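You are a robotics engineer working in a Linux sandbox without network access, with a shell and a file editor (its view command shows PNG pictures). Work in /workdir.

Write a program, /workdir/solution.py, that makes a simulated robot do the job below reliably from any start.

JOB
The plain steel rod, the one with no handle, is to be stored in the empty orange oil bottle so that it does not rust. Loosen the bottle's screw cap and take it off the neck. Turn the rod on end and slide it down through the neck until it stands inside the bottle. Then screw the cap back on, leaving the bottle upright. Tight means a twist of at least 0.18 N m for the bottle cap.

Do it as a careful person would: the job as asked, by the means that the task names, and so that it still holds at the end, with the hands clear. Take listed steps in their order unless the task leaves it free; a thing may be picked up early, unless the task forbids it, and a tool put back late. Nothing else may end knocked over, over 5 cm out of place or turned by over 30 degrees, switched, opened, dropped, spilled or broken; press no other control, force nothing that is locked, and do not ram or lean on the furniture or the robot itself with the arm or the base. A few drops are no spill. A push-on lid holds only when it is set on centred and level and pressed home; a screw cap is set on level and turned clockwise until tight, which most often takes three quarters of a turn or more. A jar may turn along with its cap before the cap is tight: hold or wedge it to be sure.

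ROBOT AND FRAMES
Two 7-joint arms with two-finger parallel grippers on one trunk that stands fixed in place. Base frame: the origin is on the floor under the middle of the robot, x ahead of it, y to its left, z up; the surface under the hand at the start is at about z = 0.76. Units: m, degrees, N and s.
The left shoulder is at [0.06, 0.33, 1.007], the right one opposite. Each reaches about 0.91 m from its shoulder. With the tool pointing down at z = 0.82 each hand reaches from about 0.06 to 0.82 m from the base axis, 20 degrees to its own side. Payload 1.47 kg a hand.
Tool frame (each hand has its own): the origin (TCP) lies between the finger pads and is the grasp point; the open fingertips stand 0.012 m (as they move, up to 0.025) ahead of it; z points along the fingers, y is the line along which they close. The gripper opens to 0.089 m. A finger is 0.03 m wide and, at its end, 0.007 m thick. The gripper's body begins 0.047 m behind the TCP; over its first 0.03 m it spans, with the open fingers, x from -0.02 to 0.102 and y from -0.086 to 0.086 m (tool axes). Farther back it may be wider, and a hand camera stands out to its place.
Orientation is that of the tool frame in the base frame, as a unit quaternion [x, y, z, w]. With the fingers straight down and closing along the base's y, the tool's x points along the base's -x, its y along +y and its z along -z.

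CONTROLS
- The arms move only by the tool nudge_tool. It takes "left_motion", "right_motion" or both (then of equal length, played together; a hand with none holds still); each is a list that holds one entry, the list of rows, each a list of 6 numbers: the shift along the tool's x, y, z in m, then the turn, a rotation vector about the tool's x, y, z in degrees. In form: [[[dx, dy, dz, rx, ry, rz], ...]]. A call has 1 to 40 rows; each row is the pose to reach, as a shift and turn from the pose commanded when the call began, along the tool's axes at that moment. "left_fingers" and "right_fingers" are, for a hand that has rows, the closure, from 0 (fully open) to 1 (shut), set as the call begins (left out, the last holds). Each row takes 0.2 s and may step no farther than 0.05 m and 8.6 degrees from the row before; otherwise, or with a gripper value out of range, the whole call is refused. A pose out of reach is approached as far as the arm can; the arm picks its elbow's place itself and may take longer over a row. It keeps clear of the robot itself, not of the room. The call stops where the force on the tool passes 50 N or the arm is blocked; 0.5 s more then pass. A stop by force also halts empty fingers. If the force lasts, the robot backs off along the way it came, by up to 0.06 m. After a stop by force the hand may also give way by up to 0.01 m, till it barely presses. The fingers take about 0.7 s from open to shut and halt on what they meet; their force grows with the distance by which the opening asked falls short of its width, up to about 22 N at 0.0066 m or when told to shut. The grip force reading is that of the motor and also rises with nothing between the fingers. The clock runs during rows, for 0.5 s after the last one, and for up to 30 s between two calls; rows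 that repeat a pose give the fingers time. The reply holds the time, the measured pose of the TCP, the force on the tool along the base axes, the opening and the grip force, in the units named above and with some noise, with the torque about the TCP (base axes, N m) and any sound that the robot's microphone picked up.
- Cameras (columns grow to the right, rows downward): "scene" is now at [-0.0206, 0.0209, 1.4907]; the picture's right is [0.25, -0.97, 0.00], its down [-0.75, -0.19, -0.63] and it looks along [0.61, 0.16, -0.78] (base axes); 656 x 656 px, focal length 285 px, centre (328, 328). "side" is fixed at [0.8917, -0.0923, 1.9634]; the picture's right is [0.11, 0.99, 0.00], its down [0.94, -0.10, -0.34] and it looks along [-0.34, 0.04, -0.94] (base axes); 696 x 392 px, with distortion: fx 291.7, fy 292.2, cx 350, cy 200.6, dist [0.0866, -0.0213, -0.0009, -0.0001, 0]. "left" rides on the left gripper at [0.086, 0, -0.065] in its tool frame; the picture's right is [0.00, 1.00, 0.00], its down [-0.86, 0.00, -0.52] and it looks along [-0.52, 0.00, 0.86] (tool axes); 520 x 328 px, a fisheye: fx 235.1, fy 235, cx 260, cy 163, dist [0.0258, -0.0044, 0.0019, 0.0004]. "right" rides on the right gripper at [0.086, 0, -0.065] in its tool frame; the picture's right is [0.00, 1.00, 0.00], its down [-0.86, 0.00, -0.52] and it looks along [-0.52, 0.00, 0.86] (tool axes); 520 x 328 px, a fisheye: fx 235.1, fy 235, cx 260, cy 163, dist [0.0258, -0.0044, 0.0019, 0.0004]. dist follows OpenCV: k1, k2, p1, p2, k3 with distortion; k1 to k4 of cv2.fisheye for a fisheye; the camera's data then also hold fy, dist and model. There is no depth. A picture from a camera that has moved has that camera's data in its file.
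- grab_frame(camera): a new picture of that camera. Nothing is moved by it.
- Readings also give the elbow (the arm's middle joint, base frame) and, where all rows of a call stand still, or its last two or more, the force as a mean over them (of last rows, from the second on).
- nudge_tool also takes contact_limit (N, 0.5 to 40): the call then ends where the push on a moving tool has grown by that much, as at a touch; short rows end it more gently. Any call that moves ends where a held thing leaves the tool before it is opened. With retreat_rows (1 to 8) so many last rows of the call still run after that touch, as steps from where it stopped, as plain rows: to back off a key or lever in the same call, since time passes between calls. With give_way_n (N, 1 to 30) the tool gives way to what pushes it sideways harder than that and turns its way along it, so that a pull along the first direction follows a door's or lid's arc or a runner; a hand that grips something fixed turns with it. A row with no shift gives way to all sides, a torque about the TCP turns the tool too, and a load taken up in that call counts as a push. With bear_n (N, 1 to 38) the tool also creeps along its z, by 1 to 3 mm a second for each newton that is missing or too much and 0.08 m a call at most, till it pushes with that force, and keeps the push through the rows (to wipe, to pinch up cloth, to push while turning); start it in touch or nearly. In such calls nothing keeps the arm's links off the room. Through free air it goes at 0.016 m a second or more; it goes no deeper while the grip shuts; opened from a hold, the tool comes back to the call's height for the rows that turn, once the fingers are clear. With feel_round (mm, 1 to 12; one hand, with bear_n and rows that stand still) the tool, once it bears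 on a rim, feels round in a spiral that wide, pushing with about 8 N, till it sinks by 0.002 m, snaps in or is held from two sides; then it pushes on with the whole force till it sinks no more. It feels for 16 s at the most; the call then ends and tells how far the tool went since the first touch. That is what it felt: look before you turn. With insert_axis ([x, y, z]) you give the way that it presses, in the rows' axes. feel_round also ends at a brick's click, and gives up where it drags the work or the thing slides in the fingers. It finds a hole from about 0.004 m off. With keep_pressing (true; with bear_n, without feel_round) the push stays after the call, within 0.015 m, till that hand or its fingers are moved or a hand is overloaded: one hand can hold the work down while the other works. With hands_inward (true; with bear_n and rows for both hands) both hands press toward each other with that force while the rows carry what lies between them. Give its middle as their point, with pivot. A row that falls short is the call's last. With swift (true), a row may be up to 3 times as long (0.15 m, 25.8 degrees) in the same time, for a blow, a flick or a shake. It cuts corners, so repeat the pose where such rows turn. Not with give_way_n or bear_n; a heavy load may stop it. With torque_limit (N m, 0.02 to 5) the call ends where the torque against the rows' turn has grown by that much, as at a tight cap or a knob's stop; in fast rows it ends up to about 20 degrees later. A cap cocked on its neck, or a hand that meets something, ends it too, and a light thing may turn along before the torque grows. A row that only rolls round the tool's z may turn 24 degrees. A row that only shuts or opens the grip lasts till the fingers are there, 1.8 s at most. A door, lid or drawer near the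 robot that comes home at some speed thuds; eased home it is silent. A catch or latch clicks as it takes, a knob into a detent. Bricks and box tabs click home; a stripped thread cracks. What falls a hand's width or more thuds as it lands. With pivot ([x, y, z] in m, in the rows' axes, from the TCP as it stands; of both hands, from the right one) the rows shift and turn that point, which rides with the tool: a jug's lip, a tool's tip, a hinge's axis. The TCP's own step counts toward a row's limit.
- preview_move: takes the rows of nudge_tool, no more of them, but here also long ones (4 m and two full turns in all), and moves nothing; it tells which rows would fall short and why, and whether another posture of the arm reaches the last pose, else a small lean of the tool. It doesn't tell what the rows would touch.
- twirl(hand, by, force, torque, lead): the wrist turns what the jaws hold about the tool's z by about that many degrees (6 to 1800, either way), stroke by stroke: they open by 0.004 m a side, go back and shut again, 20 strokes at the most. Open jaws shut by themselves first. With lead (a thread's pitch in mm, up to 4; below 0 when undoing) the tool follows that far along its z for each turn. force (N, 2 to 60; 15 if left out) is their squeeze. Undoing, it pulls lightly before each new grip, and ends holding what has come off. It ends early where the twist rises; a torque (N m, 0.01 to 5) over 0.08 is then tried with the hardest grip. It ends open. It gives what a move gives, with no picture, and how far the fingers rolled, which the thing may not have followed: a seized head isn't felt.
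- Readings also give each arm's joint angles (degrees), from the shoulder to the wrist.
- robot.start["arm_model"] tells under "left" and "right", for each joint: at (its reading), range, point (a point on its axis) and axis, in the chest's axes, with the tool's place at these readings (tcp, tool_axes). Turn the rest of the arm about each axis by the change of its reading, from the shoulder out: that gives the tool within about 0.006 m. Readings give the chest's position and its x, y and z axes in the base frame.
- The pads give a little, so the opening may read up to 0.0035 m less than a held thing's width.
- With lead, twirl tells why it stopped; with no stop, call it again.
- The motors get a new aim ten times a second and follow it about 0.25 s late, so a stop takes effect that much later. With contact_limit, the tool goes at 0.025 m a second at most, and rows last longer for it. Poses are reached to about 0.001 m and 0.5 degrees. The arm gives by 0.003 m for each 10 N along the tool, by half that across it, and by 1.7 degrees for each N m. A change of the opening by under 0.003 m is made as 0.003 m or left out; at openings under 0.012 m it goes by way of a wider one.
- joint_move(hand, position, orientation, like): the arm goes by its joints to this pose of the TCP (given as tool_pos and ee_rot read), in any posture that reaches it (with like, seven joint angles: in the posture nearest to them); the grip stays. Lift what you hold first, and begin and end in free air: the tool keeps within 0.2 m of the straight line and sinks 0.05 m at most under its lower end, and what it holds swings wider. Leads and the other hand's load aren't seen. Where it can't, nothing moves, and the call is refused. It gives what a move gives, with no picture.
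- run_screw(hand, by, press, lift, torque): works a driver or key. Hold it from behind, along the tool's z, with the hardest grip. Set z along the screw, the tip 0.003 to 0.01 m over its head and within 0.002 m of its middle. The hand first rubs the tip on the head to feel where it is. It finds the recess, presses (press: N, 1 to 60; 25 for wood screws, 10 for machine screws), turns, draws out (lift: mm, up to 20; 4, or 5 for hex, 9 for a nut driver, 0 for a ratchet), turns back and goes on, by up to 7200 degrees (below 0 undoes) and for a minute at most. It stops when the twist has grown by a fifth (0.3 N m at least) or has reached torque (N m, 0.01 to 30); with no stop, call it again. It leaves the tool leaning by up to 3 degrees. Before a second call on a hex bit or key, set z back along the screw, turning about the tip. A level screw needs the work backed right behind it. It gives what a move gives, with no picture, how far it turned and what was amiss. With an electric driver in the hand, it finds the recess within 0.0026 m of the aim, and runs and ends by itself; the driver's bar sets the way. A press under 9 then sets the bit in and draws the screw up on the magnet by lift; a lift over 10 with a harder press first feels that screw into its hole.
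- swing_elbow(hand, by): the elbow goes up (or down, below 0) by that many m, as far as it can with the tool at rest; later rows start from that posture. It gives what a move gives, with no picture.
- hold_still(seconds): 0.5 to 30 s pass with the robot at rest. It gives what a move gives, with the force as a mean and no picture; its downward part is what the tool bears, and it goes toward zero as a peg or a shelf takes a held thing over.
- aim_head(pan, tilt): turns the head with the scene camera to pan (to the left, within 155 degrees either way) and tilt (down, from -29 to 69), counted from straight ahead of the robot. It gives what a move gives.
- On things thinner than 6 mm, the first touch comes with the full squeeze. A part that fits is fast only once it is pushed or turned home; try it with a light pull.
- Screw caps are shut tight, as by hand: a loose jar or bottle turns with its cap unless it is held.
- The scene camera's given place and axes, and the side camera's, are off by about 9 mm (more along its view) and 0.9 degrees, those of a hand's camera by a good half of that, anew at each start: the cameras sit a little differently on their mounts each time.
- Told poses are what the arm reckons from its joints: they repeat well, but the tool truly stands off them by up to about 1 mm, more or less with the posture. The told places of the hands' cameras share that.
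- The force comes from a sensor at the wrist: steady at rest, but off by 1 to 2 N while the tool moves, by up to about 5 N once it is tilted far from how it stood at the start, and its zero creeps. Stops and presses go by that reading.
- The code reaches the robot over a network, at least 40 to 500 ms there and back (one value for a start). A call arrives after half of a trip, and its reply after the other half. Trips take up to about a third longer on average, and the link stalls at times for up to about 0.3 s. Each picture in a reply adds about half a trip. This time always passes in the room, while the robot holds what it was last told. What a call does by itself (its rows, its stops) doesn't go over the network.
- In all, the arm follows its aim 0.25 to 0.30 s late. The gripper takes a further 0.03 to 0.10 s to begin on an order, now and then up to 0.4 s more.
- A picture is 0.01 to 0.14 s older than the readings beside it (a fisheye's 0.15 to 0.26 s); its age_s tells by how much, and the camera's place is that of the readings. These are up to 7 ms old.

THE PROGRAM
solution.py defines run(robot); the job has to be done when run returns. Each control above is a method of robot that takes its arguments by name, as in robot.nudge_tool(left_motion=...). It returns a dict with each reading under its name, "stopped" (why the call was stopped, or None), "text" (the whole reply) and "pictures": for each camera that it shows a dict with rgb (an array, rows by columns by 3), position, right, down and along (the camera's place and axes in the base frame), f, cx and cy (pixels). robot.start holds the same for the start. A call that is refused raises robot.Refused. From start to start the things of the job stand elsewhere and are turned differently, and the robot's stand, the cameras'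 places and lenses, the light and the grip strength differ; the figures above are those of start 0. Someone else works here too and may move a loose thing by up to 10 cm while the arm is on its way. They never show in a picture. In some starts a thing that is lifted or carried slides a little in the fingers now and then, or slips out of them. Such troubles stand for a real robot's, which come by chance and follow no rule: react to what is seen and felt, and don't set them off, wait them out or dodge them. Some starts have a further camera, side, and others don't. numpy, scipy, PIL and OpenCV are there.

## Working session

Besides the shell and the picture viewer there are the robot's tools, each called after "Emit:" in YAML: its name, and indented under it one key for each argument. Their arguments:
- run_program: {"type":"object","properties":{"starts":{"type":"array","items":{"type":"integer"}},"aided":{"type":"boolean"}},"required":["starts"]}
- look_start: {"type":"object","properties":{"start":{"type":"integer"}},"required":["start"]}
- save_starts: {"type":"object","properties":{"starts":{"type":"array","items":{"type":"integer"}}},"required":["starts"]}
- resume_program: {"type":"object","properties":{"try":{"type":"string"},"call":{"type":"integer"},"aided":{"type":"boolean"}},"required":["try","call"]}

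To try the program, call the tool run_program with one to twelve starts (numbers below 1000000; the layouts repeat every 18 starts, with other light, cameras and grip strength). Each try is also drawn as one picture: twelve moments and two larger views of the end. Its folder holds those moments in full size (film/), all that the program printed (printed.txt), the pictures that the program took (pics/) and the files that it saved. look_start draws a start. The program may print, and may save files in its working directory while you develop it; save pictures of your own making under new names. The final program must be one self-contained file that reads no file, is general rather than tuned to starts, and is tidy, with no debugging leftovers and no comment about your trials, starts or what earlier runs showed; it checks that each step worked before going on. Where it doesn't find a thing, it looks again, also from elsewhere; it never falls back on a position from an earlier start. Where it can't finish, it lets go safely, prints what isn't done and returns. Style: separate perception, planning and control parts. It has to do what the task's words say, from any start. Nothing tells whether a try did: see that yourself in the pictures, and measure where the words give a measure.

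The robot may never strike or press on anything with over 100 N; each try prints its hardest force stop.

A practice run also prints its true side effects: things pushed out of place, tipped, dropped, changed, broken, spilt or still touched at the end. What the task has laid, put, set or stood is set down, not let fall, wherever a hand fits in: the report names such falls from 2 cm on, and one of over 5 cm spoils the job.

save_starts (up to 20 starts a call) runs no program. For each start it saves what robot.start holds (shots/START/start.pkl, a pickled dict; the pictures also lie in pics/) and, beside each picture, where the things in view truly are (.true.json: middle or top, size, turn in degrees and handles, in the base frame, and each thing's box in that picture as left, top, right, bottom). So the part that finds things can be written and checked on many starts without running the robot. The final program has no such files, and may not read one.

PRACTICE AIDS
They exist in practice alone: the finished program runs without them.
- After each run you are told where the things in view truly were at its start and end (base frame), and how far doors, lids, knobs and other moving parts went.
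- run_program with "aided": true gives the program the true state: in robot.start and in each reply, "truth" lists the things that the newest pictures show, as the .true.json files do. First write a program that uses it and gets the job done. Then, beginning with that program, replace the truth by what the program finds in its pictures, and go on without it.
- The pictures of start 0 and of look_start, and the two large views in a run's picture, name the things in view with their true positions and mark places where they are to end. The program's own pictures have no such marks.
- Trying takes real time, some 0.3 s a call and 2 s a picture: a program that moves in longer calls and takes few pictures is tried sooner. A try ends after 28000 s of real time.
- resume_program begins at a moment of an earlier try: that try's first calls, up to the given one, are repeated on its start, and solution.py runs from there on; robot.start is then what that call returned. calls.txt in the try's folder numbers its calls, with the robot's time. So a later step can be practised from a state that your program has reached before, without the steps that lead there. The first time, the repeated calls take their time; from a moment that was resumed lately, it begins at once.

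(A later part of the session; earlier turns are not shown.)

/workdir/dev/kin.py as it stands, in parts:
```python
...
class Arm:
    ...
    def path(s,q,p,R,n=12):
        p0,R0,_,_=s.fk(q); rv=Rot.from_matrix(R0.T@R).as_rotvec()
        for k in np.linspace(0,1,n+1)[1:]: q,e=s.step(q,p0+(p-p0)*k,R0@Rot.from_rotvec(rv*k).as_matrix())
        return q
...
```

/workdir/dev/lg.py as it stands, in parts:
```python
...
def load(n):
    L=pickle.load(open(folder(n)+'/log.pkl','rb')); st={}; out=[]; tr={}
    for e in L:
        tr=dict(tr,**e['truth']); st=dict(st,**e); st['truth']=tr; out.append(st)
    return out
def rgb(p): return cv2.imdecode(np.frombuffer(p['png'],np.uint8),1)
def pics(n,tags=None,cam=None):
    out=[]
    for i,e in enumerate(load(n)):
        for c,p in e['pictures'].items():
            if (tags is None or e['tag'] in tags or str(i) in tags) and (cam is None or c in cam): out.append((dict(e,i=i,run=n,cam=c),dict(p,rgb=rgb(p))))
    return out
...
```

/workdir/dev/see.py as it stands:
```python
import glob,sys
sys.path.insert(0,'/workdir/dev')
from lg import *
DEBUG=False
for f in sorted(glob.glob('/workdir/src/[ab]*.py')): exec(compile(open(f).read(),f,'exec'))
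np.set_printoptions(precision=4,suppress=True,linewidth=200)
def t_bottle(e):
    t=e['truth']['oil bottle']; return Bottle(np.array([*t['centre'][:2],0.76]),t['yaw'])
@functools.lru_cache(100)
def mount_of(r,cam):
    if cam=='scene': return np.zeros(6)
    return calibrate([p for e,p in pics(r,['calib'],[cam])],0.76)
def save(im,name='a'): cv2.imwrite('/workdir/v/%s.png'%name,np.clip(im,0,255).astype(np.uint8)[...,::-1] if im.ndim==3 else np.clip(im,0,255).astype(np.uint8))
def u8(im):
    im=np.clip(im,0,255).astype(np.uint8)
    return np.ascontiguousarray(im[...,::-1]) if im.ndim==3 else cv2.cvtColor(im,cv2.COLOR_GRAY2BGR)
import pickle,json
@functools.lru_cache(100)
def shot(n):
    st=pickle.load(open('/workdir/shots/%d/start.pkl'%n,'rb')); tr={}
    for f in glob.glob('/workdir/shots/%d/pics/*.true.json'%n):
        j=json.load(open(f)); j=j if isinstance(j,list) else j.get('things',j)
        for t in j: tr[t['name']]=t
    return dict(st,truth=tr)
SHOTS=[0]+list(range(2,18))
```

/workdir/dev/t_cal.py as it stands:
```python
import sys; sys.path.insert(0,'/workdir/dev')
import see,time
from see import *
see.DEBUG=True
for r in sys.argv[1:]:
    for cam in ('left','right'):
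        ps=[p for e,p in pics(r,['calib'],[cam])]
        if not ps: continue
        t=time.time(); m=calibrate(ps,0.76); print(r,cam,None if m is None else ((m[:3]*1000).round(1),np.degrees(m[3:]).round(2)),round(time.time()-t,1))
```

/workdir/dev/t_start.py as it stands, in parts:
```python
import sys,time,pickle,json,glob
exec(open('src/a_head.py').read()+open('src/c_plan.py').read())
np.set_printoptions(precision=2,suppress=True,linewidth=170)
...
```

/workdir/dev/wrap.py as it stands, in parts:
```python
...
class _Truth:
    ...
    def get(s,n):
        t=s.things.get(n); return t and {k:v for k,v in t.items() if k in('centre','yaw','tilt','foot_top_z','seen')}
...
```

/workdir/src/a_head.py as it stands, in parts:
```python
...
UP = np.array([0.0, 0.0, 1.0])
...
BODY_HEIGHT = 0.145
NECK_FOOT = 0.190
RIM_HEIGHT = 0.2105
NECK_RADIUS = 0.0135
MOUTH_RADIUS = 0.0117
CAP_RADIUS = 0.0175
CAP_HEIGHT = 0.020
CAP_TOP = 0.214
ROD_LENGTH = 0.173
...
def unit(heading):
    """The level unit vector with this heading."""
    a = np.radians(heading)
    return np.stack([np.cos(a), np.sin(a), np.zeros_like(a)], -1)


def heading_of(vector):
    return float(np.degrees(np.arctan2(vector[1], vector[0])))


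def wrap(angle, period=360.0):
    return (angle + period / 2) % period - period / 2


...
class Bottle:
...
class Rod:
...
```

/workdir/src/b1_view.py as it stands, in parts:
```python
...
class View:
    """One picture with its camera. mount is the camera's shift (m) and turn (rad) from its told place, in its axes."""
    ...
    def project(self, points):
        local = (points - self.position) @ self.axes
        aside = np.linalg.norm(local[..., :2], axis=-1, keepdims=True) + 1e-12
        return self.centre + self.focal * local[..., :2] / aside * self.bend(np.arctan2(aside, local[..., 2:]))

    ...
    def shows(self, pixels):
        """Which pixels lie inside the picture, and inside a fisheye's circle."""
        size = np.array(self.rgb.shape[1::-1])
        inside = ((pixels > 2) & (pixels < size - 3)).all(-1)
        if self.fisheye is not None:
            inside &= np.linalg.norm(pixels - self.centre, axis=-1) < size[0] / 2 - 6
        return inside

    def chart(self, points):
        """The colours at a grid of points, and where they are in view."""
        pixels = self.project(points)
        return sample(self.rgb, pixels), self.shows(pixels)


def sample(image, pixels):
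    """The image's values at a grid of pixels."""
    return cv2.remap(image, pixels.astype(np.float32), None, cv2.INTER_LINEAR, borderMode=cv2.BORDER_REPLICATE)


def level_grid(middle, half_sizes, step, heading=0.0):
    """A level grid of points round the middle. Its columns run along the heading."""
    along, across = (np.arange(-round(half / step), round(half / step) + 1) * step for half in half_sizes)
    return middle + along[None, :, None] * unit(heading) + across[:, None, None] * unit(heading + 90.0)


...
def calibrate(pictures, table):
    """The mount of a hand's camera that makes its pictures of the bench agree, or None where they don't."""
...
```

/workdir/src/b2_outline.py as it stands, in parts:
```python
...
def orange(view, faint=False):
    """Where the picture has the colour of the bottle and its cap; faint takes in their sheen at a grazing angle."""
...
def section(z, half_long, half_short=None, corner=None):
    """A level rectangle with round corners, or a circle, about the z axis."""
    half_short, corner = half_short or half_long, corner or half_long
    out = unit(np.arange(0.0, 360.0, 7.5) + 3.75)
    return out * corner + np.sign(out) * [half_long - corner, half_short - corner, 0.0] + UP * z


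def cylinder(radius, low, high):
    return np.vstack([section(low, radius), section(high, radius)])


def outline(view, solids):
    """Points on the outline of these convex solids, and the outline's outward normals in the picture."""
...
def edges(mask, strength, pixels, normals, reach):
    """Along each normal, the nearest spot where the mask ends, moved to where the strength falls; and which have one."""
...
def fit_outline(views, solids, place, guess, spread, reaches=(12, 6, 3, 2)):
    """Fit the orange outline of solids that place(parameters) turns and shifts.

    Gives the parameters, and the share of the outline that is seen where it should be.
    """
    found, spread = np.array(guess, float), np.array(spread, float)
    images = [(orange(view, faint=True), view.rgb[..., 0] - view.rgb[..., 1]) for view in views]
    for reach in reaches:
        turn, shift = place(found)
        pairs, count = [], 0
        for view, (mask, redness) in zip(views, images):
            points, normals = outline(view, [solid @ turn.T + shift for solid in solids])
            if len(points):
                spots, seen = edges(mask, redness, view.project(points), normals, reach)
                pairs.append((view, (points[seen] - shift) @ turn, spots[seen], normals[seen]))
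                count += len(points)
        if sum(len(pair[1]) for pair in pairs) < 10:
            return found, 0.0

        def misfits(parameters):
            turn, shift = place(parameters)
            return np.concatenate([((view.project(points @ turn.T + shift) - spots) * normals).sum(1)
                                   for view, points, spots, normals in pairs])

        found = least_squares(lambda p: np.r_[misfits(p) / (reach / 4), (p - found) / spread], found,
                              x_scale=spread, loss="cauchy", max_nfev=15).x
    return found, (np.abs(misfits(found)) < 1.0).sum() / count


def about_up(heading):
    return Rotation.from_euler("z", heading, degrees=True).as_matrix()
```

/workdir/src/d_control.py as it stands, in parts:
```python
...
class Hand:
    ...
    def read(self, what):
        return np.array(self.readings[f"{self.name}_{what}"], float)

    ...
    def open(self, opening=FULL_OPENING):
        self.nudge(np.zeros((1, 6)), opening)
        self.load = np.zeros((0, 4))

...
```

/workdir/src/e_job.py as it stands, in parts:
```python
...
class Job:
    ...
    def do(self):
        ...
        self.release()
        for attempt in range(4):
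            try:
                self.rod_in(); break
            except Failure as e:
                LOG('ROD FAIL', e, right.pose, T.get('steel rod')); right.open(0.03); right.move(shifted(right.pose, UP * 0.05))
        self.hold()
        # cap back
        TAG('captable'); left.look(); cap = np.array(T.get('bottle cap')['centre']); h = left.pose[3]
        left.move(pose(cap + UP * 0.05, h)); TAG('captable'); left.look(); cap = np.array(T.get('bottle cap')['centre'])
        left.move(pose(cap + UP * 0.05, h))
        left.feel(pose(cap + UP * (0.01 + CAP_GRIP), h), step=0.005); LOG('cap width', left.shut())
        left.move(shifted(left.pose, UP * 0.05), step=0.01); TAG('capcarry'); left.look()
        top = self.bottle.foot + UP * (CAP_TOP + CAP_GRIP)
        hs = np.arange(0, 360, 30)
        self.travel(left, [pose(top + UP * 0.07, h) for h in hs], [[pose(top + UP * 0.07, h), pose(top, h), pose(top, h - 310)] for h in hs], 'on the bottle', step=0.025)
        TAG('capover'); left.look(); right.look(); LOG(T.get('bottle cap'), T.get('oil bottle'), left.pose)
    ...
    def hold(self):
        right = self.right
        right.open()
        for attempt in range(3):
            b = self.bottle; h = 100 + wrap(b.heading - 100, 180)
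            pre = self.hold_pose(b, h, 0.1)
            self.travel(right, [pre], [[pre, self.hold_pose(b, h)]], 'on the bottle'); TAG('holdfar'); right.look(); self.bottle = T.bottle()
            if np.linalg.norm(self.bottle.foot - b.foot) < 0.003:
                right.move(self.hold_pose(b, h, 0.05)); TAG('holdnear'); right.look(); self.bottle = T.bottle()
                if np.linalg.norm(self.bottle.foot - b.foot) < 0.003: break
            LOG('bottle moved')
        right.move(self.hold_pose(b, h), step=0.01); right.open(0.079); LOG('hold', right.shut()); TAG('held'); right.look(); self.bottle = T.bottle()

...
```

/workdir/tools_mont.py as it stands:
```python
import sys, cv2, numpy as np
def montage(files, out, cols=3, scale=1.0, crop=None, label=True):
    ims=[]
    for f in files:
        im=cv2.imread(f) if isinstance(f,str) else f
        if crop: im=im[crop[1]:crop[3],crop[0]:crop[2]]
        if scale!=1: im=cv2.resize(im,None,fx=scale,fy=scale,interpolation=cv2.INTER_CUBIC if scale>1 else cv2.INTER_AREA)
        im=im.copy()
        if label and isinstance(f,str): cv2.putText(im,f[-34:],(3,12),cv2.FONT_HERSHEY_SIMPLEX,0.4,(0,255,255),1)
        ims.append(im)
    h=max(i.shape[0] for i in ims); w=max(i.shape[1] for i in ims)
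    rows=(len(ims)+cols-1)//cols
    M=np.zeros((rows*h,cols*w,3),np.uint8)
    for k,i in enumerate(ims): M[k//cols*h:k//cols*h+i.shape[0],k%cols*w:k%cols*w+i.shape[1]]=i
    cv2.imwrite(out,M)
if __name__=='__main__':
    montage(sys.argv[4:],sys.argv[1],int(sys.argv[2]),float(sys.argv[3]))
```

```bash
cd /workdir
grep -h skip runs/012_start*/log.txt | cut -c1-150; python3 dev/t_cal.py 12_2 12_4 12_5 12_6 12_7 12_8 12_9 12_10 12_11 12_12
```

```text
[188, 246, 289, 333, 113, 180, 183, 236, 252, 381] 0.9133694294044148 0.00023963392397432134
12_2 left (array([4.4, 3.4, 0.8]), array([0.38, 0.16, 0.44])) 3.4
[159, 158, 244, 251, 81, 144, 158, 207, 176, 330] 0.910901467505241 0.0004636264332782814
12_2 right (array([ 4.8,  4.8, -0.5]), array([-0.5 , -0.75, -0.01])) 3.2
[155, 261, 334, 314, 85, 147, 154, 337, 287, 420] 0.9346431435445068 0.0003037543810180519
12_4 left (array([ 0.2,  4.5, 10.1]), array([-0.27, -0.69,  0.32])) 3.4
[175, 180, 242, 238, 113, 168, 169, 235, 206, 313] 0.9435998038254046 0.0001977882930674287
12_4 right (array([ 3.4,  3.7, -5.4]), array([-0.32, -0.08, -0.14])) 3.2
[161, 246, 321, 304, 95, 152, 145, 248, 193, 328] 0.8969448244414044 0.0004313206743153617
12_5 left (array([ -3.5,  -3. , -13.2]), array([-0.94,  0.36,  0.23])) 3.3
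[177, 201, 262, 244, 123, 174, 167, 271, 225, 340] 0.9656593406593407 0.00022597586410956613
12_5 right (array([  1.1,  -3.5, -10.8]), array([-0.07,  0.38,  0.2 ])) 3.3
[157, 312, 335, 283, 122, 147, 152, 395, 339, 398] 0.968560606060606 0.0002471952815152336
12_6 left (array([ 6.9,  1.6, -1.9]), array([ 0.51,  0.28, -0.09])) 3.4
[177, 225, 256, 234, 139, 168, 167, 283, 254, 321] 0.9339028776978417 0.0003084790020893829
12_6 right (array([ 0.5,  6.2, -8.2]), array([ 0.01, -0.53, -0.63])) 3.2
[173, 235, 271, 303, 108, 171, 169, 292, 268, 397] 0.9438625890238793 0.0002337209216921743
12_7 left (array([-2.3,  1.2, -1.9]), array([ 0.22,  0.27, -0.13])) 3.3
[164, 198, 271, 267, 98, 161, 163, 234, 186, 294] 0.9592337917485265 0.00028358394750396327
12_7 right (array([1.9, 2.4, 4.9]), array([ 0.08,  0.12, -0.08])) 3.1
[167, 212, 284, 331, 94, 165, 166, 248, 243, 429] 0.9333048311244121 0.0003838963759987411
12_8 left (array([ 6.8, -2.3,  1.5]), array([ 0.44,  0.48, -0.05])) 3.3
[159, 161, 240, 263, 82, 145, 161, 206, 181, 326] 0.8768191268191268 0.00042316796047926633
12_8 right (array([ 0.5,  4.7, -1.2]), array([-0.27,  0.  ,  0.15])) 3.1
[165, 266, 315, 345, 89, 157, 161, 307, 273, 361] 0.914309143091431 0.00034450741521085737
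12_9 left (array([ 2.6,  5.4, 10.5]), array([-0.09, -0.21, -0.11])) 3.2
[176, 202, 252, 257, 119, 169, 179, 251, 216, 347] 0.9566420664206642 0.0002993682994064631
12_9 right (array([-3.9, -2.9, -2.9]), array([-0.21,  0.12,  0.39])) 3.1
[177, 249, 293, 350, 99, 175, 173, 277, 268, 380] 0.9037279803359279 0.0003549696016783054
12_10 left (array([ 0.3, -1.4, 13.7]), array([ 0.18, -0.15,  0.08])) 3.3
[165, 209, 264, 256, 109, 160, 157, 277, 232, 349] 0.9775022956841138 0.00021171803398036248
12_10 right (array([-6.2,  4.2, -6. ]), array([ 0.06, -0.19, -0.39])) 3.2
[157, 280, 356, 343, 98, 151, 154, 353, 314, 413] 0.9224894998090875 0.00032006561600991855
12_11 left (array([ 2.3,  3.8, -2.3]), array([-0.4 , -0.08,  0.2 ])) 3.2
[180, 185, 250, 248, 129, 186, 186, 252, 229, 359] 0.9310344827586207 0.00041332327286527595
12_11 right (array([-3.4, -4. , -3.9]), array([ 0.21,  0.27, -0.25])) 3.2
[171, 256, 281, 315, 109, 172, 166, 297, 287, 395] 0.9309922417313189 0.00032887395650875803
12_12 left (array([4.7, 1.5, 1.3]), array([ 0.19, -0.37, -0.64])) 3.4
[163, 199, 270, 256, 100, 159, 159, 272, 215, 345] 0.9471468662301216 0.00028713056515893617
12_12 right (array([1.9, 3.3, 6.6]), array([0.23, 0.33, 0.16])) 3.2
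```

```bash
cd /workdir; python3 - <<'E'
import re
s=open('dev/see.py').read()
s=s.replace('''@functools.lru_cache(100)
def mount_of(r,cam):
    if cam=='scene': return np.zeros(6)
    return calibrate([p for e,p in pics(r,['calib'],[cam])],0.76)''','''import os,pickle
def mount_of(r,cam):
    if cam=='scene': return np.zeros(6)
    f='/workdir/v/mount_%s_%s.pkl'%(r,cam)
    if not os.path.exists(f): pickle.dump(calibrate([p for e,p in pics(r,['calib'],[cam])],0.76),open(f,'wb'))
    return pickle.load(open(f,'rb'))
R12=['12_%d'%k for k in (2,4,5,6,7,8,9,10,11,12)]''')
open('dev/see.py','w').write(s)
E
cat > dev/t_fing.py <<'E'
import sys; sys.path.insert(0,'/workdir/dev')
from see import *
rows=[];ref={}
for cam in ('left','right'):
  for r in R12:
    m=mount_of(r,cam); acc=[]
    for e,p in pics(r,['calib'],[cam]):
        p=dict(p,position=np.array([.0869,0,-.0648]),right=np.array([0,1.,0]),down=np.array([-.8562,0,-.5167]),along=np.array([-.5167,0,.8562]))
        if 1:
            R=Rotation.from_quat(e[cam+'_ee_rot']).as_matrix(); q=pics(r,[str(e['i'])],[cam])[0][1]; off=(q['position']-e[cam+'_tool_pos'])@R
        v=View(p,m); Y,Z=np.meshgrid(np.arange(-.07,.07,.00025),np.arange(.03,-.03,-.00025))
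        acc.append(v.chart(np.stack([Y*0+.015,Y,Z],-1))[0].mean(-1))
    im=np.max(acc,0); im=np.clip((im-55)/40,0,1).astype(np.float32)
    if 'a' not in ref: ref['a']=im
    out=[]
    for sl in (slice(20,170),slice(390,540)):
        t=ref['a'][40:200,sl][15:-15,15:-15]; f=cv2.matchTemplate(im[40:200,sl],t,cv2.TM_CCOEFF_NORMED); i,j=np.unravel_index(f.argmax(),f.shape); out+=[(j-15)*.25,(i-15)*.25,f.max()]
    print(r,cam,np.round(out,2),(off*1000).round(1)); rows.append(u8(np.max(acc,0)))
montage(rows,'v/a.png',4,0.7)
E
python3 dev/t_fing.py
```

```text
12_2 left [0. 0. 1. 0. 0. 1.] [ 86.9  -1.  -63.9]
12_4 left [ 0.5   0.5   0.99 -0.25 -0.5   0.91] [ 86.5  -1.  -64.1]
12_5 left [-1.25 -0.25  0.91  0.75 -1.25  0.98] [ 86.9  -1.2 -63.6]
12_6 left [ 0.   -1.25  0.99  1.25 -1.    0.98] [ 86.6  -1.  -63.8]
12_7 left [-0.5   0.    0.95  0.   -1.    0.96] [ 86.7  -0.8 -63.7]
12_8 left [-0.25 -1.25  0.98  0.5  -0.75  0.98] [ 86.5  -1.  -63.9]
12_9 left [ 0.25 -0.25  0.99  0.   -1.25  0.94] [ 86.7  -1.  -63.9]
12_10 left [ 0.25  0.    0.98 -1.   -0.75  0.92] [ 86.2  -1.2 -63.8]
12_11 left [-0.25 -0.5   0.98  0.75 -0.75  0.98] [ 86.6  -0.8 -64. ]
12_12 left [0.25 0.25 1.   0.75 0.   0.99] [ 86.7  -1.  -63.9]
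12_2 right [-0.25 -2.25  0.99  0.   -1.75  0.99] [ 87.2  -0.3 -65.9]
12_4 right [-0.25 -1.5   0.97 -0.25 -1.    0.98] [ 87.1  -0.1 -65.7]
12_5 right [-0.5  -1.5   0.94 -0.25 -1.25  0.99] [ 87.3  -0.1 -66. ]
12_6 right [-0.75 -1.    0.95 -1.   -0.25  0.98] [ 87.2  -0.1 -65.9]
12_7 right [-0.25 -1.25  0.99 -1.25 -0.75  0.98] [ 87.3  -0.1 -65.8]
12_8 right [-0.75 -2.    0.97 -0.5  -2.    0.99] [ 87.2  -0.4 -65.6]
12_9 right [-1.75 -2.    0.93 -1.25 -1.75  0.96] [ 87.5  -0.4 -65.7]
12_10 right [-1.   -1.5   0.9  -1.   -1.5   0.95] [ 87.3  -0.3 -65.6]
12_11 right [-1.5  -1.75  0.94 -1.5  -1.    0.98] [ 87.3  -0.1 -65.8]
12_12 right [-0.5  -1.75  0.99 -1.   -1.25  0.97] [ 87.2  -0.4 -65.5]
```

```bash
cd /workdir; cat > dev/t_shape.py <<'E'
import sys; sys.path.insert(0,'/workdir/dev')
from see import *
names='a b c z0 ch z1 r2 z2 rn zr rc zc0 zc1 zm da db'.split()
def solids(s,capped):
    a,b,c,z0,ch,z1,r2,z2,rn,zr,rc,zc0,zc1,zm,da,db=s
    body=np.vstack([section(0,a-ch,b-ch,c-ch),section(z0,a,b,c),section(z1,a,b,c),section(zm,a-da,b-db,c),section(z2,r2)])
    return [body,cylinder(rc,zc0,zc1) if capped else cylinder(rn,z2,zr)]
s0=np.array([.062,.0375,.02,.004,.003,.14,.0135,.19,.0135,.2105,.0175,.194,.214,.15,.004,.002])
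data=[]
for r,tags,cams in [('11_3',['over','capnear','capoff','capover'],['left']),('11_2',['over','capnear','holdfar','holdnear','held','capoff'],['left','right']),('10',['over','holdfar','holdnear','held','side','capoff'],['left','right'])]+[(r,['over','capnear','calib'],['left']) for r in R12[:7]]:
    for e,p in pics(r,tags,cams):
        m=mount_of({'10':'9_0','11_2':'12_2'}.get(r,r),e['cam'])
        b=t_bottle(e); cap=e['truth']['bottle cap']['centre']; v=View(p,m)
        if not v.shows(v.project(b.foot+UP*.2)) or not v.shows(v.project(b.foot+UP*.1)): continue
        data.append((e,v,b,abs(cap[2]-.964)<.003,(orange(v,True),v.rgb[...,0]-v.rgb[...,1])))
print(len(data))
place=lambda p:(about_up(p[2]),np.array([p[0],p[1],p[3]]))
poses=[np.array([*b.foot[:2],b.heading,.76]) for e,v,b,c,_ in data]; s=s0.copy()
for it in range(5):
    reach=[6,4,3,2,2][it]; A=[];r=[]
    n=len(s)+4*len(data)
    for k,(e,v,b,capped,(mask,red)) in enumerate(data):
        def out(s,p):
            R,t=place(p); return outline(v,[x@R.T+t for x in solids(s,capped)])
        P,N=out(s,poses[k]); px=v.project(P); spots,ok=edges(mask,red,px,N,reach); px,N,spots=px[ok],N[ok],spots[ok]
        res=((px-spots)*N).sum(1); J=np.zeros((len(px),n))
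        from scipy.spatial import cKDTree
        def shift(s2,p2):
            Q,M=out(s2,p2); q=v.project(Q); d,i=cKDTree(q).query(px); return np.where(d<3,((q[i]-px)*M[i]).sum(1),0)
        for j in range(len(s)):
            d=np.zeros(len(s)); d[j]=.0004; J[:,j]=(shift(s+d,poses[k])-shift(s-d,poses[k]))/.0008
        for j,h in enumerate((.0004,.0004,.3,.0004)):
            d=np.zeros(4); d[j]=h; J[:,len(s)+4*k+j]=(shift(s,poses[k]+d)-shift(s,poses[k]-d))/(2*h)
        w=1/np.sqrt(1+(res/(reach/4))**2)*0.25; A.append(J*w[:,None]); r.append(res*w)
        Jp=np.zeros((4,n)); sp=np.array([.0008,.0008,.5,.0008]); Jp[:,len(s)+4*k:len(s)+4*k+4]=np.diag(1/sp); A.append(Jp); r.append((poses[k]-[*b.foot[:2],b.heading,.76])/sp)
    A.append(np.eye(len(s),n)/.003); r.append((s-s0)/.003)
    dx=np.linalg.lstsq(np.vstack(A),-np.concatenate(r),rcond=None)[0]; s+=dx[:len(s)]
    for k in range(len(data)): poses[k]+=dx[len(s)+4*k:len(s)+4*k+4]
    print(it,np.median(np.abs(np.concatenate(r)))*4,' '.join('%s=%.1f'%(a,1000*b) for a,b in zip(names,s)))
def draw(v,S,turn,shift):
    P,N=outline(v,[x@turn.T+shift for x in S]); px=v.project(P); k=2
    im=cv2.resize(u8(v.rgb),None,fx=k,fy=k,interpolation=cv2.INTER_CUBIC)
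    for q in px[::2]: cv2.circle(im,tuple(((q+.5)*k-.5).round().astype(int)),1,(0,255,0),-1)
    c=(v.project(shift+UP*.13)*k).astype(int); x0=np.clip(c[0]-230,0,1040-460); return im[:,x0:x0+460]
ims=[draw(v,solids(s,c),*place(p)) for (e,v,b,c,_),p in zip(data,poses) if e['run']=='11_2' and e['cam']=='right'][:4]
montage(ims,'v/a.png',4)
E
time python3 dev/t_shape.py
```

```text
44
0 0.8229295111361626 a=62.0 b=36.7 c=23.3 z0=4.9 ch=3.3 z1=143.1 r2=11.3 z2=190.7 rn=13.8 zr=210.8 rc=17.5 zc0=194.5 zc1=214.0 zm=152.2 da=2.9 db=1.6
1 0.3816696850641137 a=62.1 b=36.6 c=23.6 z0=4.6 ch=3.6 z1=143.6 r2=11.0 z2=190.0 rn=13.8 zr=210.8 rc=17.6 zc0=194.6 zc1=214.0 zm=152.6 da=2.9 db=1.3
2 0.32608463404817717 a=62.1 b=36.5 c=23.6 z0=4.7 ch=3.2 z1=143.8 r2=10.9 z2=189.7 rn=13.9 zr=210.8 rc=17.6 zc0=194.5 zc1=214.0 zm=152.7 da=2.9 db=1.2
3 0.2842435146822807 a=62.1 b=36.4 c=23.5 z0=4.5 ch=3.6 z1=143.7 r2=10.9 z2=189.6 rn=13.9 zr=210.8 rc=17.5 zc0=194.5 zc1=214.1 zm=152.8 da=2.9 db=1.2
4 0.2855789470580878 a=62.1 b=36.4 c=23.4 z0=4.6 ch=3.0 z1=143.6 r2=10.8 z2=189.6 rn=13.9 zr=210.8 rc=17.5 zc0=194.5 zc1=214.1 zm=152.7 da=2.9 db=1.1
real	0m13.413s
user	0m14.516s
sys	0m0.268s
```

View /workdir/v/a.png

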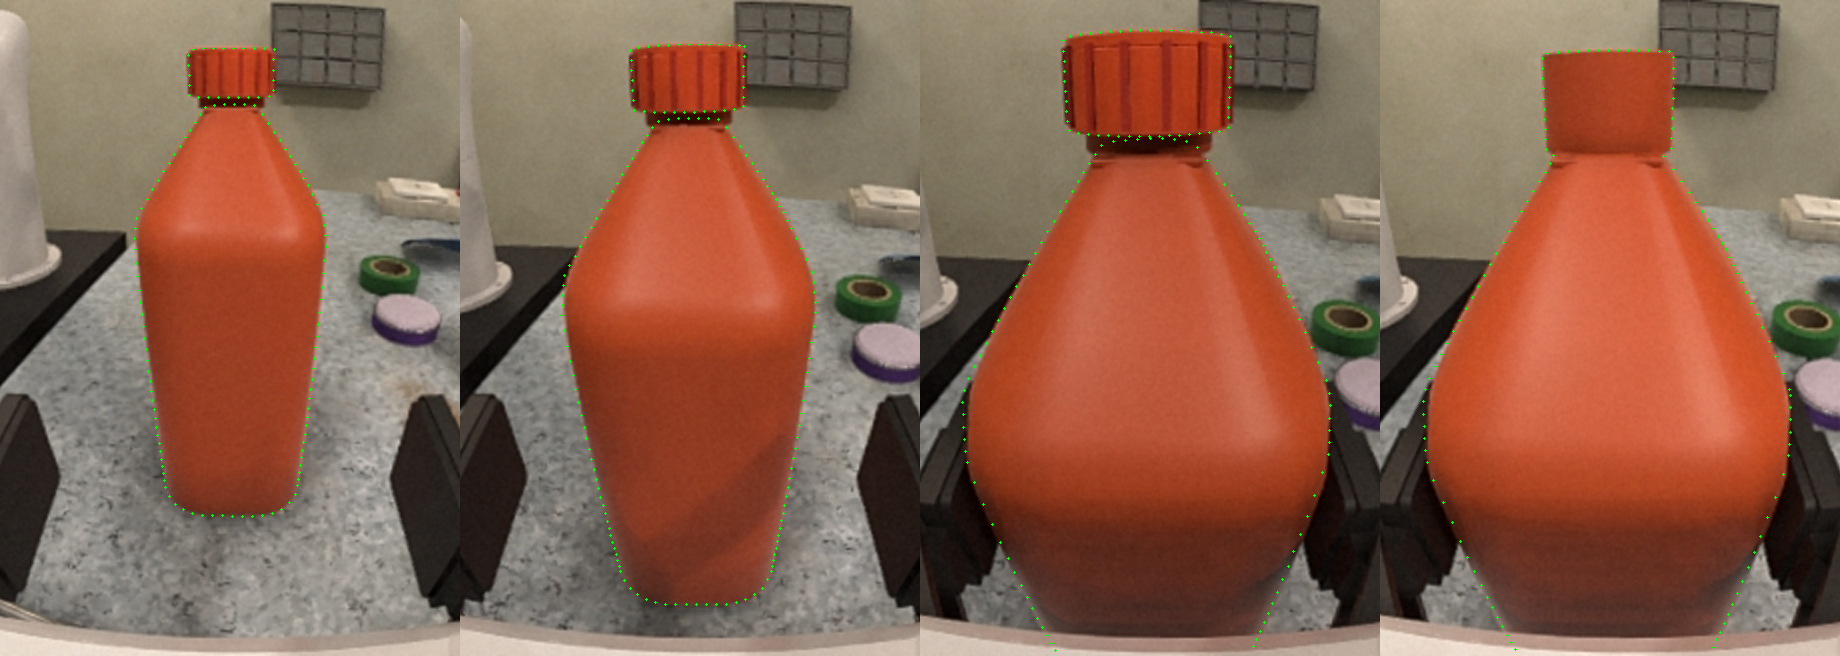

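```bash
cd /workdir; python3 - <<'E'
s=open('src/b2_outline.py').read()
s=s.replace("(p - found) / spread], found,","(p - guess) / spread], found,")
s+='''

BODY = np.vstack([section(0.0, 0.059, 0.0335, 0.0205), section(0.0045, 0.062, 0.0365, 0.0235),
                  section(0.1435, 0.062, 0.0365, 0.0235), section(0.1527, 0.0592, 0.0353, 0.0235),
                  section(NECK_FOOT, 0.0108)])
NECK = cylinder(NECK_RADIUS, NECK_FOOT, RIM_HEIGHT)
CAP = cylinder(CAP_RADIUS, -CAP_HEIGHT / 2, CAP_HEIGHT / 2)


def bottle_solids(capped):
    return [BODY, CAP + UP * (CAP_TOP - CAP_HEIGHT / 2) if capped else NECK]


def fit_bottle(view, guess, capped, reaches=(12, 6, 3, 2)):
    """The bottle near the guess, and the share of its outline that is seen."""
    (x, y, _, heading), share = fit_outline([view], bottle_solids(capped), lambda p: (about_up(p[3]), p[:3]),
                                            [*guess.foot, guess.heading], [0.05, 0.05, 0.0002, 90.0], reaches)
    return Bottle(np.array([x, y, guess.foot[2]]), heading), share


def find_bottle(view, middle, half_sizes, capped):
    """The upright bottle in the part of the bench round the middle, or None."""
    feet = level_grid(middle, half_sizes, 0.01).reshape(-1, 3)
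    inner = np.vstack([section(z, 0.05, 0.027, 0.018)[::4] for z in (0.015, 0.075, 0.14)]
                      + [UP * z for z in (0.165, 0.18, 0.195, 0.205)] * 2)
    mask, guesses = orange(view, faint=True), []
    for heading in range(0, 180, 30):
        pixels = view.project(feet[:, None] + inner @ about_up(heading).T)
        cover = ((sample(mask, pixels) * 2.5 - 1.5) * view.shows(pixels)).mean(1)
        score = cover / ((feet + UP * 0.1 - view.position) ** 2).sum(1).clip(0.12 ** 2)
        guesses.append((score.max(), Bottle(feet[score.argmax()], heading)))
    guesses.sort(key=lambda guess: -guess[0])
    fits = [fit_bottle(view, guess, capped, (16, 12, 6, 3, 2)) for score, guess in guesses[:4] if score > 0]
    bottle, share = max(fits, key=lambda fit: fit[1], default=(None, 0.0))
    if DEBUG: print('shares', [round(f[1], 2) for f in fits], end=' ')
    return bottle if share > 0.45 else None
'''
open('src/b2_outline.py','w').write(s)
s=open('src/a_head.py').read()
s=s.replace("NECK_FOOT = 0.190\nRIM_HEIGHT = 0.2105\nNECK_RADIUS = 0.0135","NECK_FOOT = 0.1896\nRIM_HEIGHT = 0.2108\nNECK_RADIUS = 0.0139").replace("CAP_HEIGHT = 0.020","CAP_HEIGHT = 0.0196")
open('src/a_head.py','w').write(s)
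E
cat > dev/t_bot.py <<'E'
import sys; sys.path.insert(0,'/workdir/dev')
import see,time
from see import *
see.DEBUG=True
def test(r,e,p,m):
    b=t_bottle(e); cap=e['truth']['bottle cap']['centre']; v=View(p,m); t=time.time()
    print('%-6s %3s %-9s %-5s'%(r,e.get('i'),e.get('tag'),e['cam']),end=' ')
    if e['cam']=='scene': f=find_bottle(v,np.array([.42,0,.76]),(.25,.45),abs(cap[2]-.964)<.003)
    else: f=find_bottle(v,b.foot+[.043,-.027,0],(.14,.14),abs(cap[2]-.964)<.003)
    print(None if f is None else (((f.foot-b.foot)[:2]*1000).round(1),round(wrap(f.heading-b.heading,180),1)),'%.1fs'%(time.time()-t))
for r in R12:
    for e,p in pics(r,['survey','over','capnear']): test(r,e,p,mount_of(r,e['cam']))
for r,mr in (('11_2','12_2'),('10','9_0')):
    for e,p in pics(r,['holdfar','holdnear','held','capoff','capnear','neckbare','rodgone']): test(r,e,p,mount_of(mr,e['cam']))
E
python3 dev/t_bot.py
```

```text
12_2     6 survey    scene shares [np.float64(0.94), np.float64(0.94), np.float64(0.94), np.float64(0.33)] (array([-2.9, 12.7]), np.float64(3.2)) 0.2s
12_2    66 over      left  shares [np.float64(1.0), np.float64(1.0), np.float64(0.99), np.float64(0.29)] (array([0.1, 0.1]), np.float64(1.0)) 0.1s
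12_2    70 capnear   left  shares [np.float64(0.96), np.float64(0.96), np.float64(0.73), np.float64(0.21)] (array([0.1, 0.2]), np.float64(0.7)) 0.1s
12_4     6 survey    scene shares [np.float64(0.97), np.float64(0.97), np.float64(0.97), np.float64(0.97)] (array([-6.7, -1.5]), np.float64(2.3)) 0.2s
12_4    69 over      left  shares [np.float64(0.97), np.float64(0.97), np.float64(0.97), np.float64(0.27)] (array([-0. , -0.1]), np.float64(-0.7)) 0.1s
12_4    73 capnear   left  shares [np.float64(0.93), np.float64(0.93), np.float64(0.39), np.float64(0.93)] (array([0., 0.]), np.float64(-0.8)) 0.1s
12_5     6 survey    scene shares [np.float64(1.0), np.float64(1.0), np.float64(1.0), np.float64(0.31)] (array([15.1,  8. ]), np.float64(0.3)) 0.2s
12_5    67 over      left  shares [np.float64(0.95), np.float64(0.94), np.float64(0.95), np.float64(0.94)] (array([ 0.7, -0.4]), np.float64(-0.8)) 0.1s
12_5    71 capnear   left  shares [np.float64(0.94), np.float64(0.94), np.float64(0.94), np.float64(0.26)] (array([ 0.3, -0.4]), np.float64(-0.5)) 0.1s
12_6     7 survey    scene shares [np.float64(1.0), np.float64(1.0), np.float64(1.0), np.float64(1.0)] (array([12. , 12.8]), np.float64(0.1)) 0.2s
12_6    72 over      left  shares [np.float64(0.95), np.float64(0.95), np.float64(0.95), np.float64(0.35)] (array([-0.5, -1. ]), np.float64(-0.0)) 0.1s
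12_6    76 capnear   left  shares [np.float64(0.96), np.float64(0.18), np.float64(0.24), np.float64(0.96)] (array([-0.8, -1.1]), np.float64(-0.0)) 0.2s
12_7     6 survey    scene shares [np.float64(1.0), np.float64(1.0), np.float64(1.0), np.float64(1.0)] (array([ 14.1, -14. ]), np.float64(-3.0)) 0.3s
12_7    72 over      left  shares [np.float64(0.95), np.float64(0.95), np.float64(0.82), np.float64(0.3)] (array([0.1, 0.7]), np.float64(0.3)) 0.2s
12_7    76 capnear   left  shares [np.float64(0.85), np.float64(0.85), np.float64(0.83), np.float64(0.33)] (array([-0.1,  0.2]), np.float64(0.0)) 0.1s
12_8     6 survey    scene shares [np.float64(0.93), np.float64(0.93), np.float64(0.93), np.float64(0.28)] (array([8.6, 6. ]), np.float64(-3.6)) 0.2s
12_8    74 over      left  shares [np.float64(0.95), np.float64(0.95), np.float64(0.95), np.float64(0.37)] (array([ 1.2, -1.2]), np.float64(-0.1)) 0.1s
12_8    78 capnear   left  shares [np.float64(0.95), np.float64(0.96), np.float64(0.95), np.float64(0.43)] (array([ 1. , -1.4]), np.float64(-0.3)) 0.1s
12_9     6 survey    scene shares [np.float64(1.0), np.float64(1.0), np.float64(1.0), np.float64(1.0)] (array([-31.8, -10.7]), np.float64(1.2)) 0.2s
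12_9    72 over      left  shares [np.float64(0.95), np.float64(0.96), np.float64(0.59), np.float64(0.95)] (array([-0.6, -0.5]), np.float64(0.9)) 0.2s
12_9    76 capnear   left  shares [np.float64(0.92), np.float64(0.92), np.float64(0.38), np.float64(0.56)] (array([-0.6, -0.4]), np.float64(0.4)) 0.1s
12_10    6 survey    scene shares [np.float64(1.0), np.float64(1.0), np.float64(1.0), np.float64(1.0)] (array([3.2, 1.1]), np.float64(0.6)) 0.2s
12_10   69 over      left  shares [np.float64(0.97), np.float64(0.97), np.float64(0.96), np.float64(0.97)] (array([ 0.2, -0.4]), np.float64(-0.0)) 0.1s
12_10   73 capnear   left  shares [np.float64(0.96), np.float64(0.96), np.float64(0.4), np.float64(0.36)] (array([ 0.1, -0.4]), np.float64(-0.2)) 0.2s
12_11    6 survey    scene shares [np.float64(0.85), np.float64(0.85), np.float64(0.84), np.float64(0.31)] (array([ 6.1, -3.6]), np.float64(-4.7)) 0.2s
12_11   69 over      left  shares [np.float64(0.98), np.float64(0.99), np.float64(0.98), np.float64(0.22)] (array([-0.3, -1.3]), np.float64(-0.4)) 0.1s
12_11   73 capnear   left  shares [np.float64(0.93), np.float64(0.93), np.float64(0.19), np.float64(0.93)] (array([-0.4, -1.2]), np.float64(-0.4)) 0.1s
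12_12    6 survey    scene shares [np.float64(1.0), np.float64(1.0), np.float64(1.0), np.float64(0.75)] (array([ 8.9, -4.5]), np.float64(1.0)) 0.2s
12_12   71 over      left  shares [np.float64(0.95), np.float64(0.95), np.float64(0.35), np.float64(0.95)] (array([-0.1, -0.2]), np.float64(0.5)) 0.1s
12_12   75 capnear   left  shares [np.float64(0.94), np.float64(0.94), np.float64(0.34), np.float64(0.2)] (array([-0.5, -0. ]), np.float64(0.2)) 0.1s
11_2    26 capnear   left  shares [np.float64(0.96), np.float64(0.96), np.float64(0.34), np.float64(0.42)] (array([ 0.4, -0.4]), np.float64(0.4)) 0.1s
11_2    36 holdfar   right shares [np.float64(0.89), np.float64(0.89), np.float64(0.89), np.float64(0.56)] (array([0.5, 1.2]), np.float64(0.3)) 0.2s
11_2    38 holdnear  right shares [np.float64(0.83), np.float64(0.82), np.float64(0.46), np.float64(0.45)] (array([0.5, 1. ]), np.float64(0.3)) 0.2s
11_2    43 held      right shares [np.float64(0.67), np.float64(0.67), np.float64(0.22), np.float64(0.21)] (array([ 1.2, -0.9]), np.float64(0.2)) 0.2s
11_2    46 capnear   left  shares [np.float64(0.89), np.float64(0.88), np.float64(0.36), np.float64(0.88)] (array([ 0.6, -0.2]), np.float64(0.6)) 0.1s
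11_2    50 capoff    left  shares [np.float64(0.75), np.float64(0.74), np.float64(0.37), np.float64(0.12)] (array([-0.8,  1. ]), np.float64(0.2)) 0.1s
11_2    51 capoff    right shares [np.float64(0.75), np.float64(0.22), np.float64(0.22), np.float64(0.27)] (array([0.8, 0.1]), np.float64(-0.2)) 0.2s
11_2    78 neckbare  scene shares [np.float64(0.97), np.float64(0.97), np.float64(0.96), np.float64(0.96)] (array([-7.8,  9. ]), np.float64(1.0)) 0.2s
11_2   115 holdfar   right shares [np.float64(0.97), np.float64(0.97), np.float64(0.52), np.float64(0.97)] (array([0.7, 0.3]), np.float64(0.3)) 0.2s
11_2   117 holdfar   right shares [np.float64(0.99), np.float64(0.99), np.float64(0.99), np.float64(0.6)] (array([0.5, 1.2]), np.float64(0.0)) 0.1s
11_2   119 holdnear  right shares [np.float64(0.32), np.float64(0.92), np.float64(0.51), np.float64(0.53)] (array([0.5, 1.4]), np.float64(-0.1)) 0.2s
11_2   123 held      right shares [np.float64(0.32), np.float64(0.77), np.float64(0.25), np.float64(0.19)] (array([ 1. , -0.3]), np.float64(-0.4)) 0.2s
```

```bash
cd /workdir; sed -i 's/for score, guess in guesses\[:4\] if score > 0\]/for score, guess in guesses if score > 0]/; /guesses.sort(key/d' src/b2_outline.py; cat >> dev/see.py <<'E'
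def t_rod(e):
    t=e['truth']['steel rod']; c=np.array(t['centre']); u=unit(float(t['yaw']))*ROD_LENGTH/2; return Rod(np.array([c-u,c+u]))
E
cat > dev/t_rodv.py <<'E'
import sys; sys.path.insert(0,'/workdir/dev')
from see import *
ims=[]
for r in R12:
    its=pics(r,['rodhigh'])[:2]+pics(r,['rodnear'])[:1]+(pics(r,['rodclose'])+pics(r,['rodnear']))[:1]
    for e,p in its:
        rod=t_rod(e); v=View(p,mount_of(r,'right')); g=level_grid(rod.ends.mean(0),(.115,.03),.0005,heading_of(rod.ends[1]-rod.ends[0]))
        c,sh=v.chart(g); im=u8(c*sh[...,None]); cv2.putText(im,r+' '+e['tag'],(3,12),0,.45,(0,0,255),1); ims.append(im)
montage(ims,'v/a.png',4)
E
python3 dev/t_rodv.py
```

```text
(no output)
```

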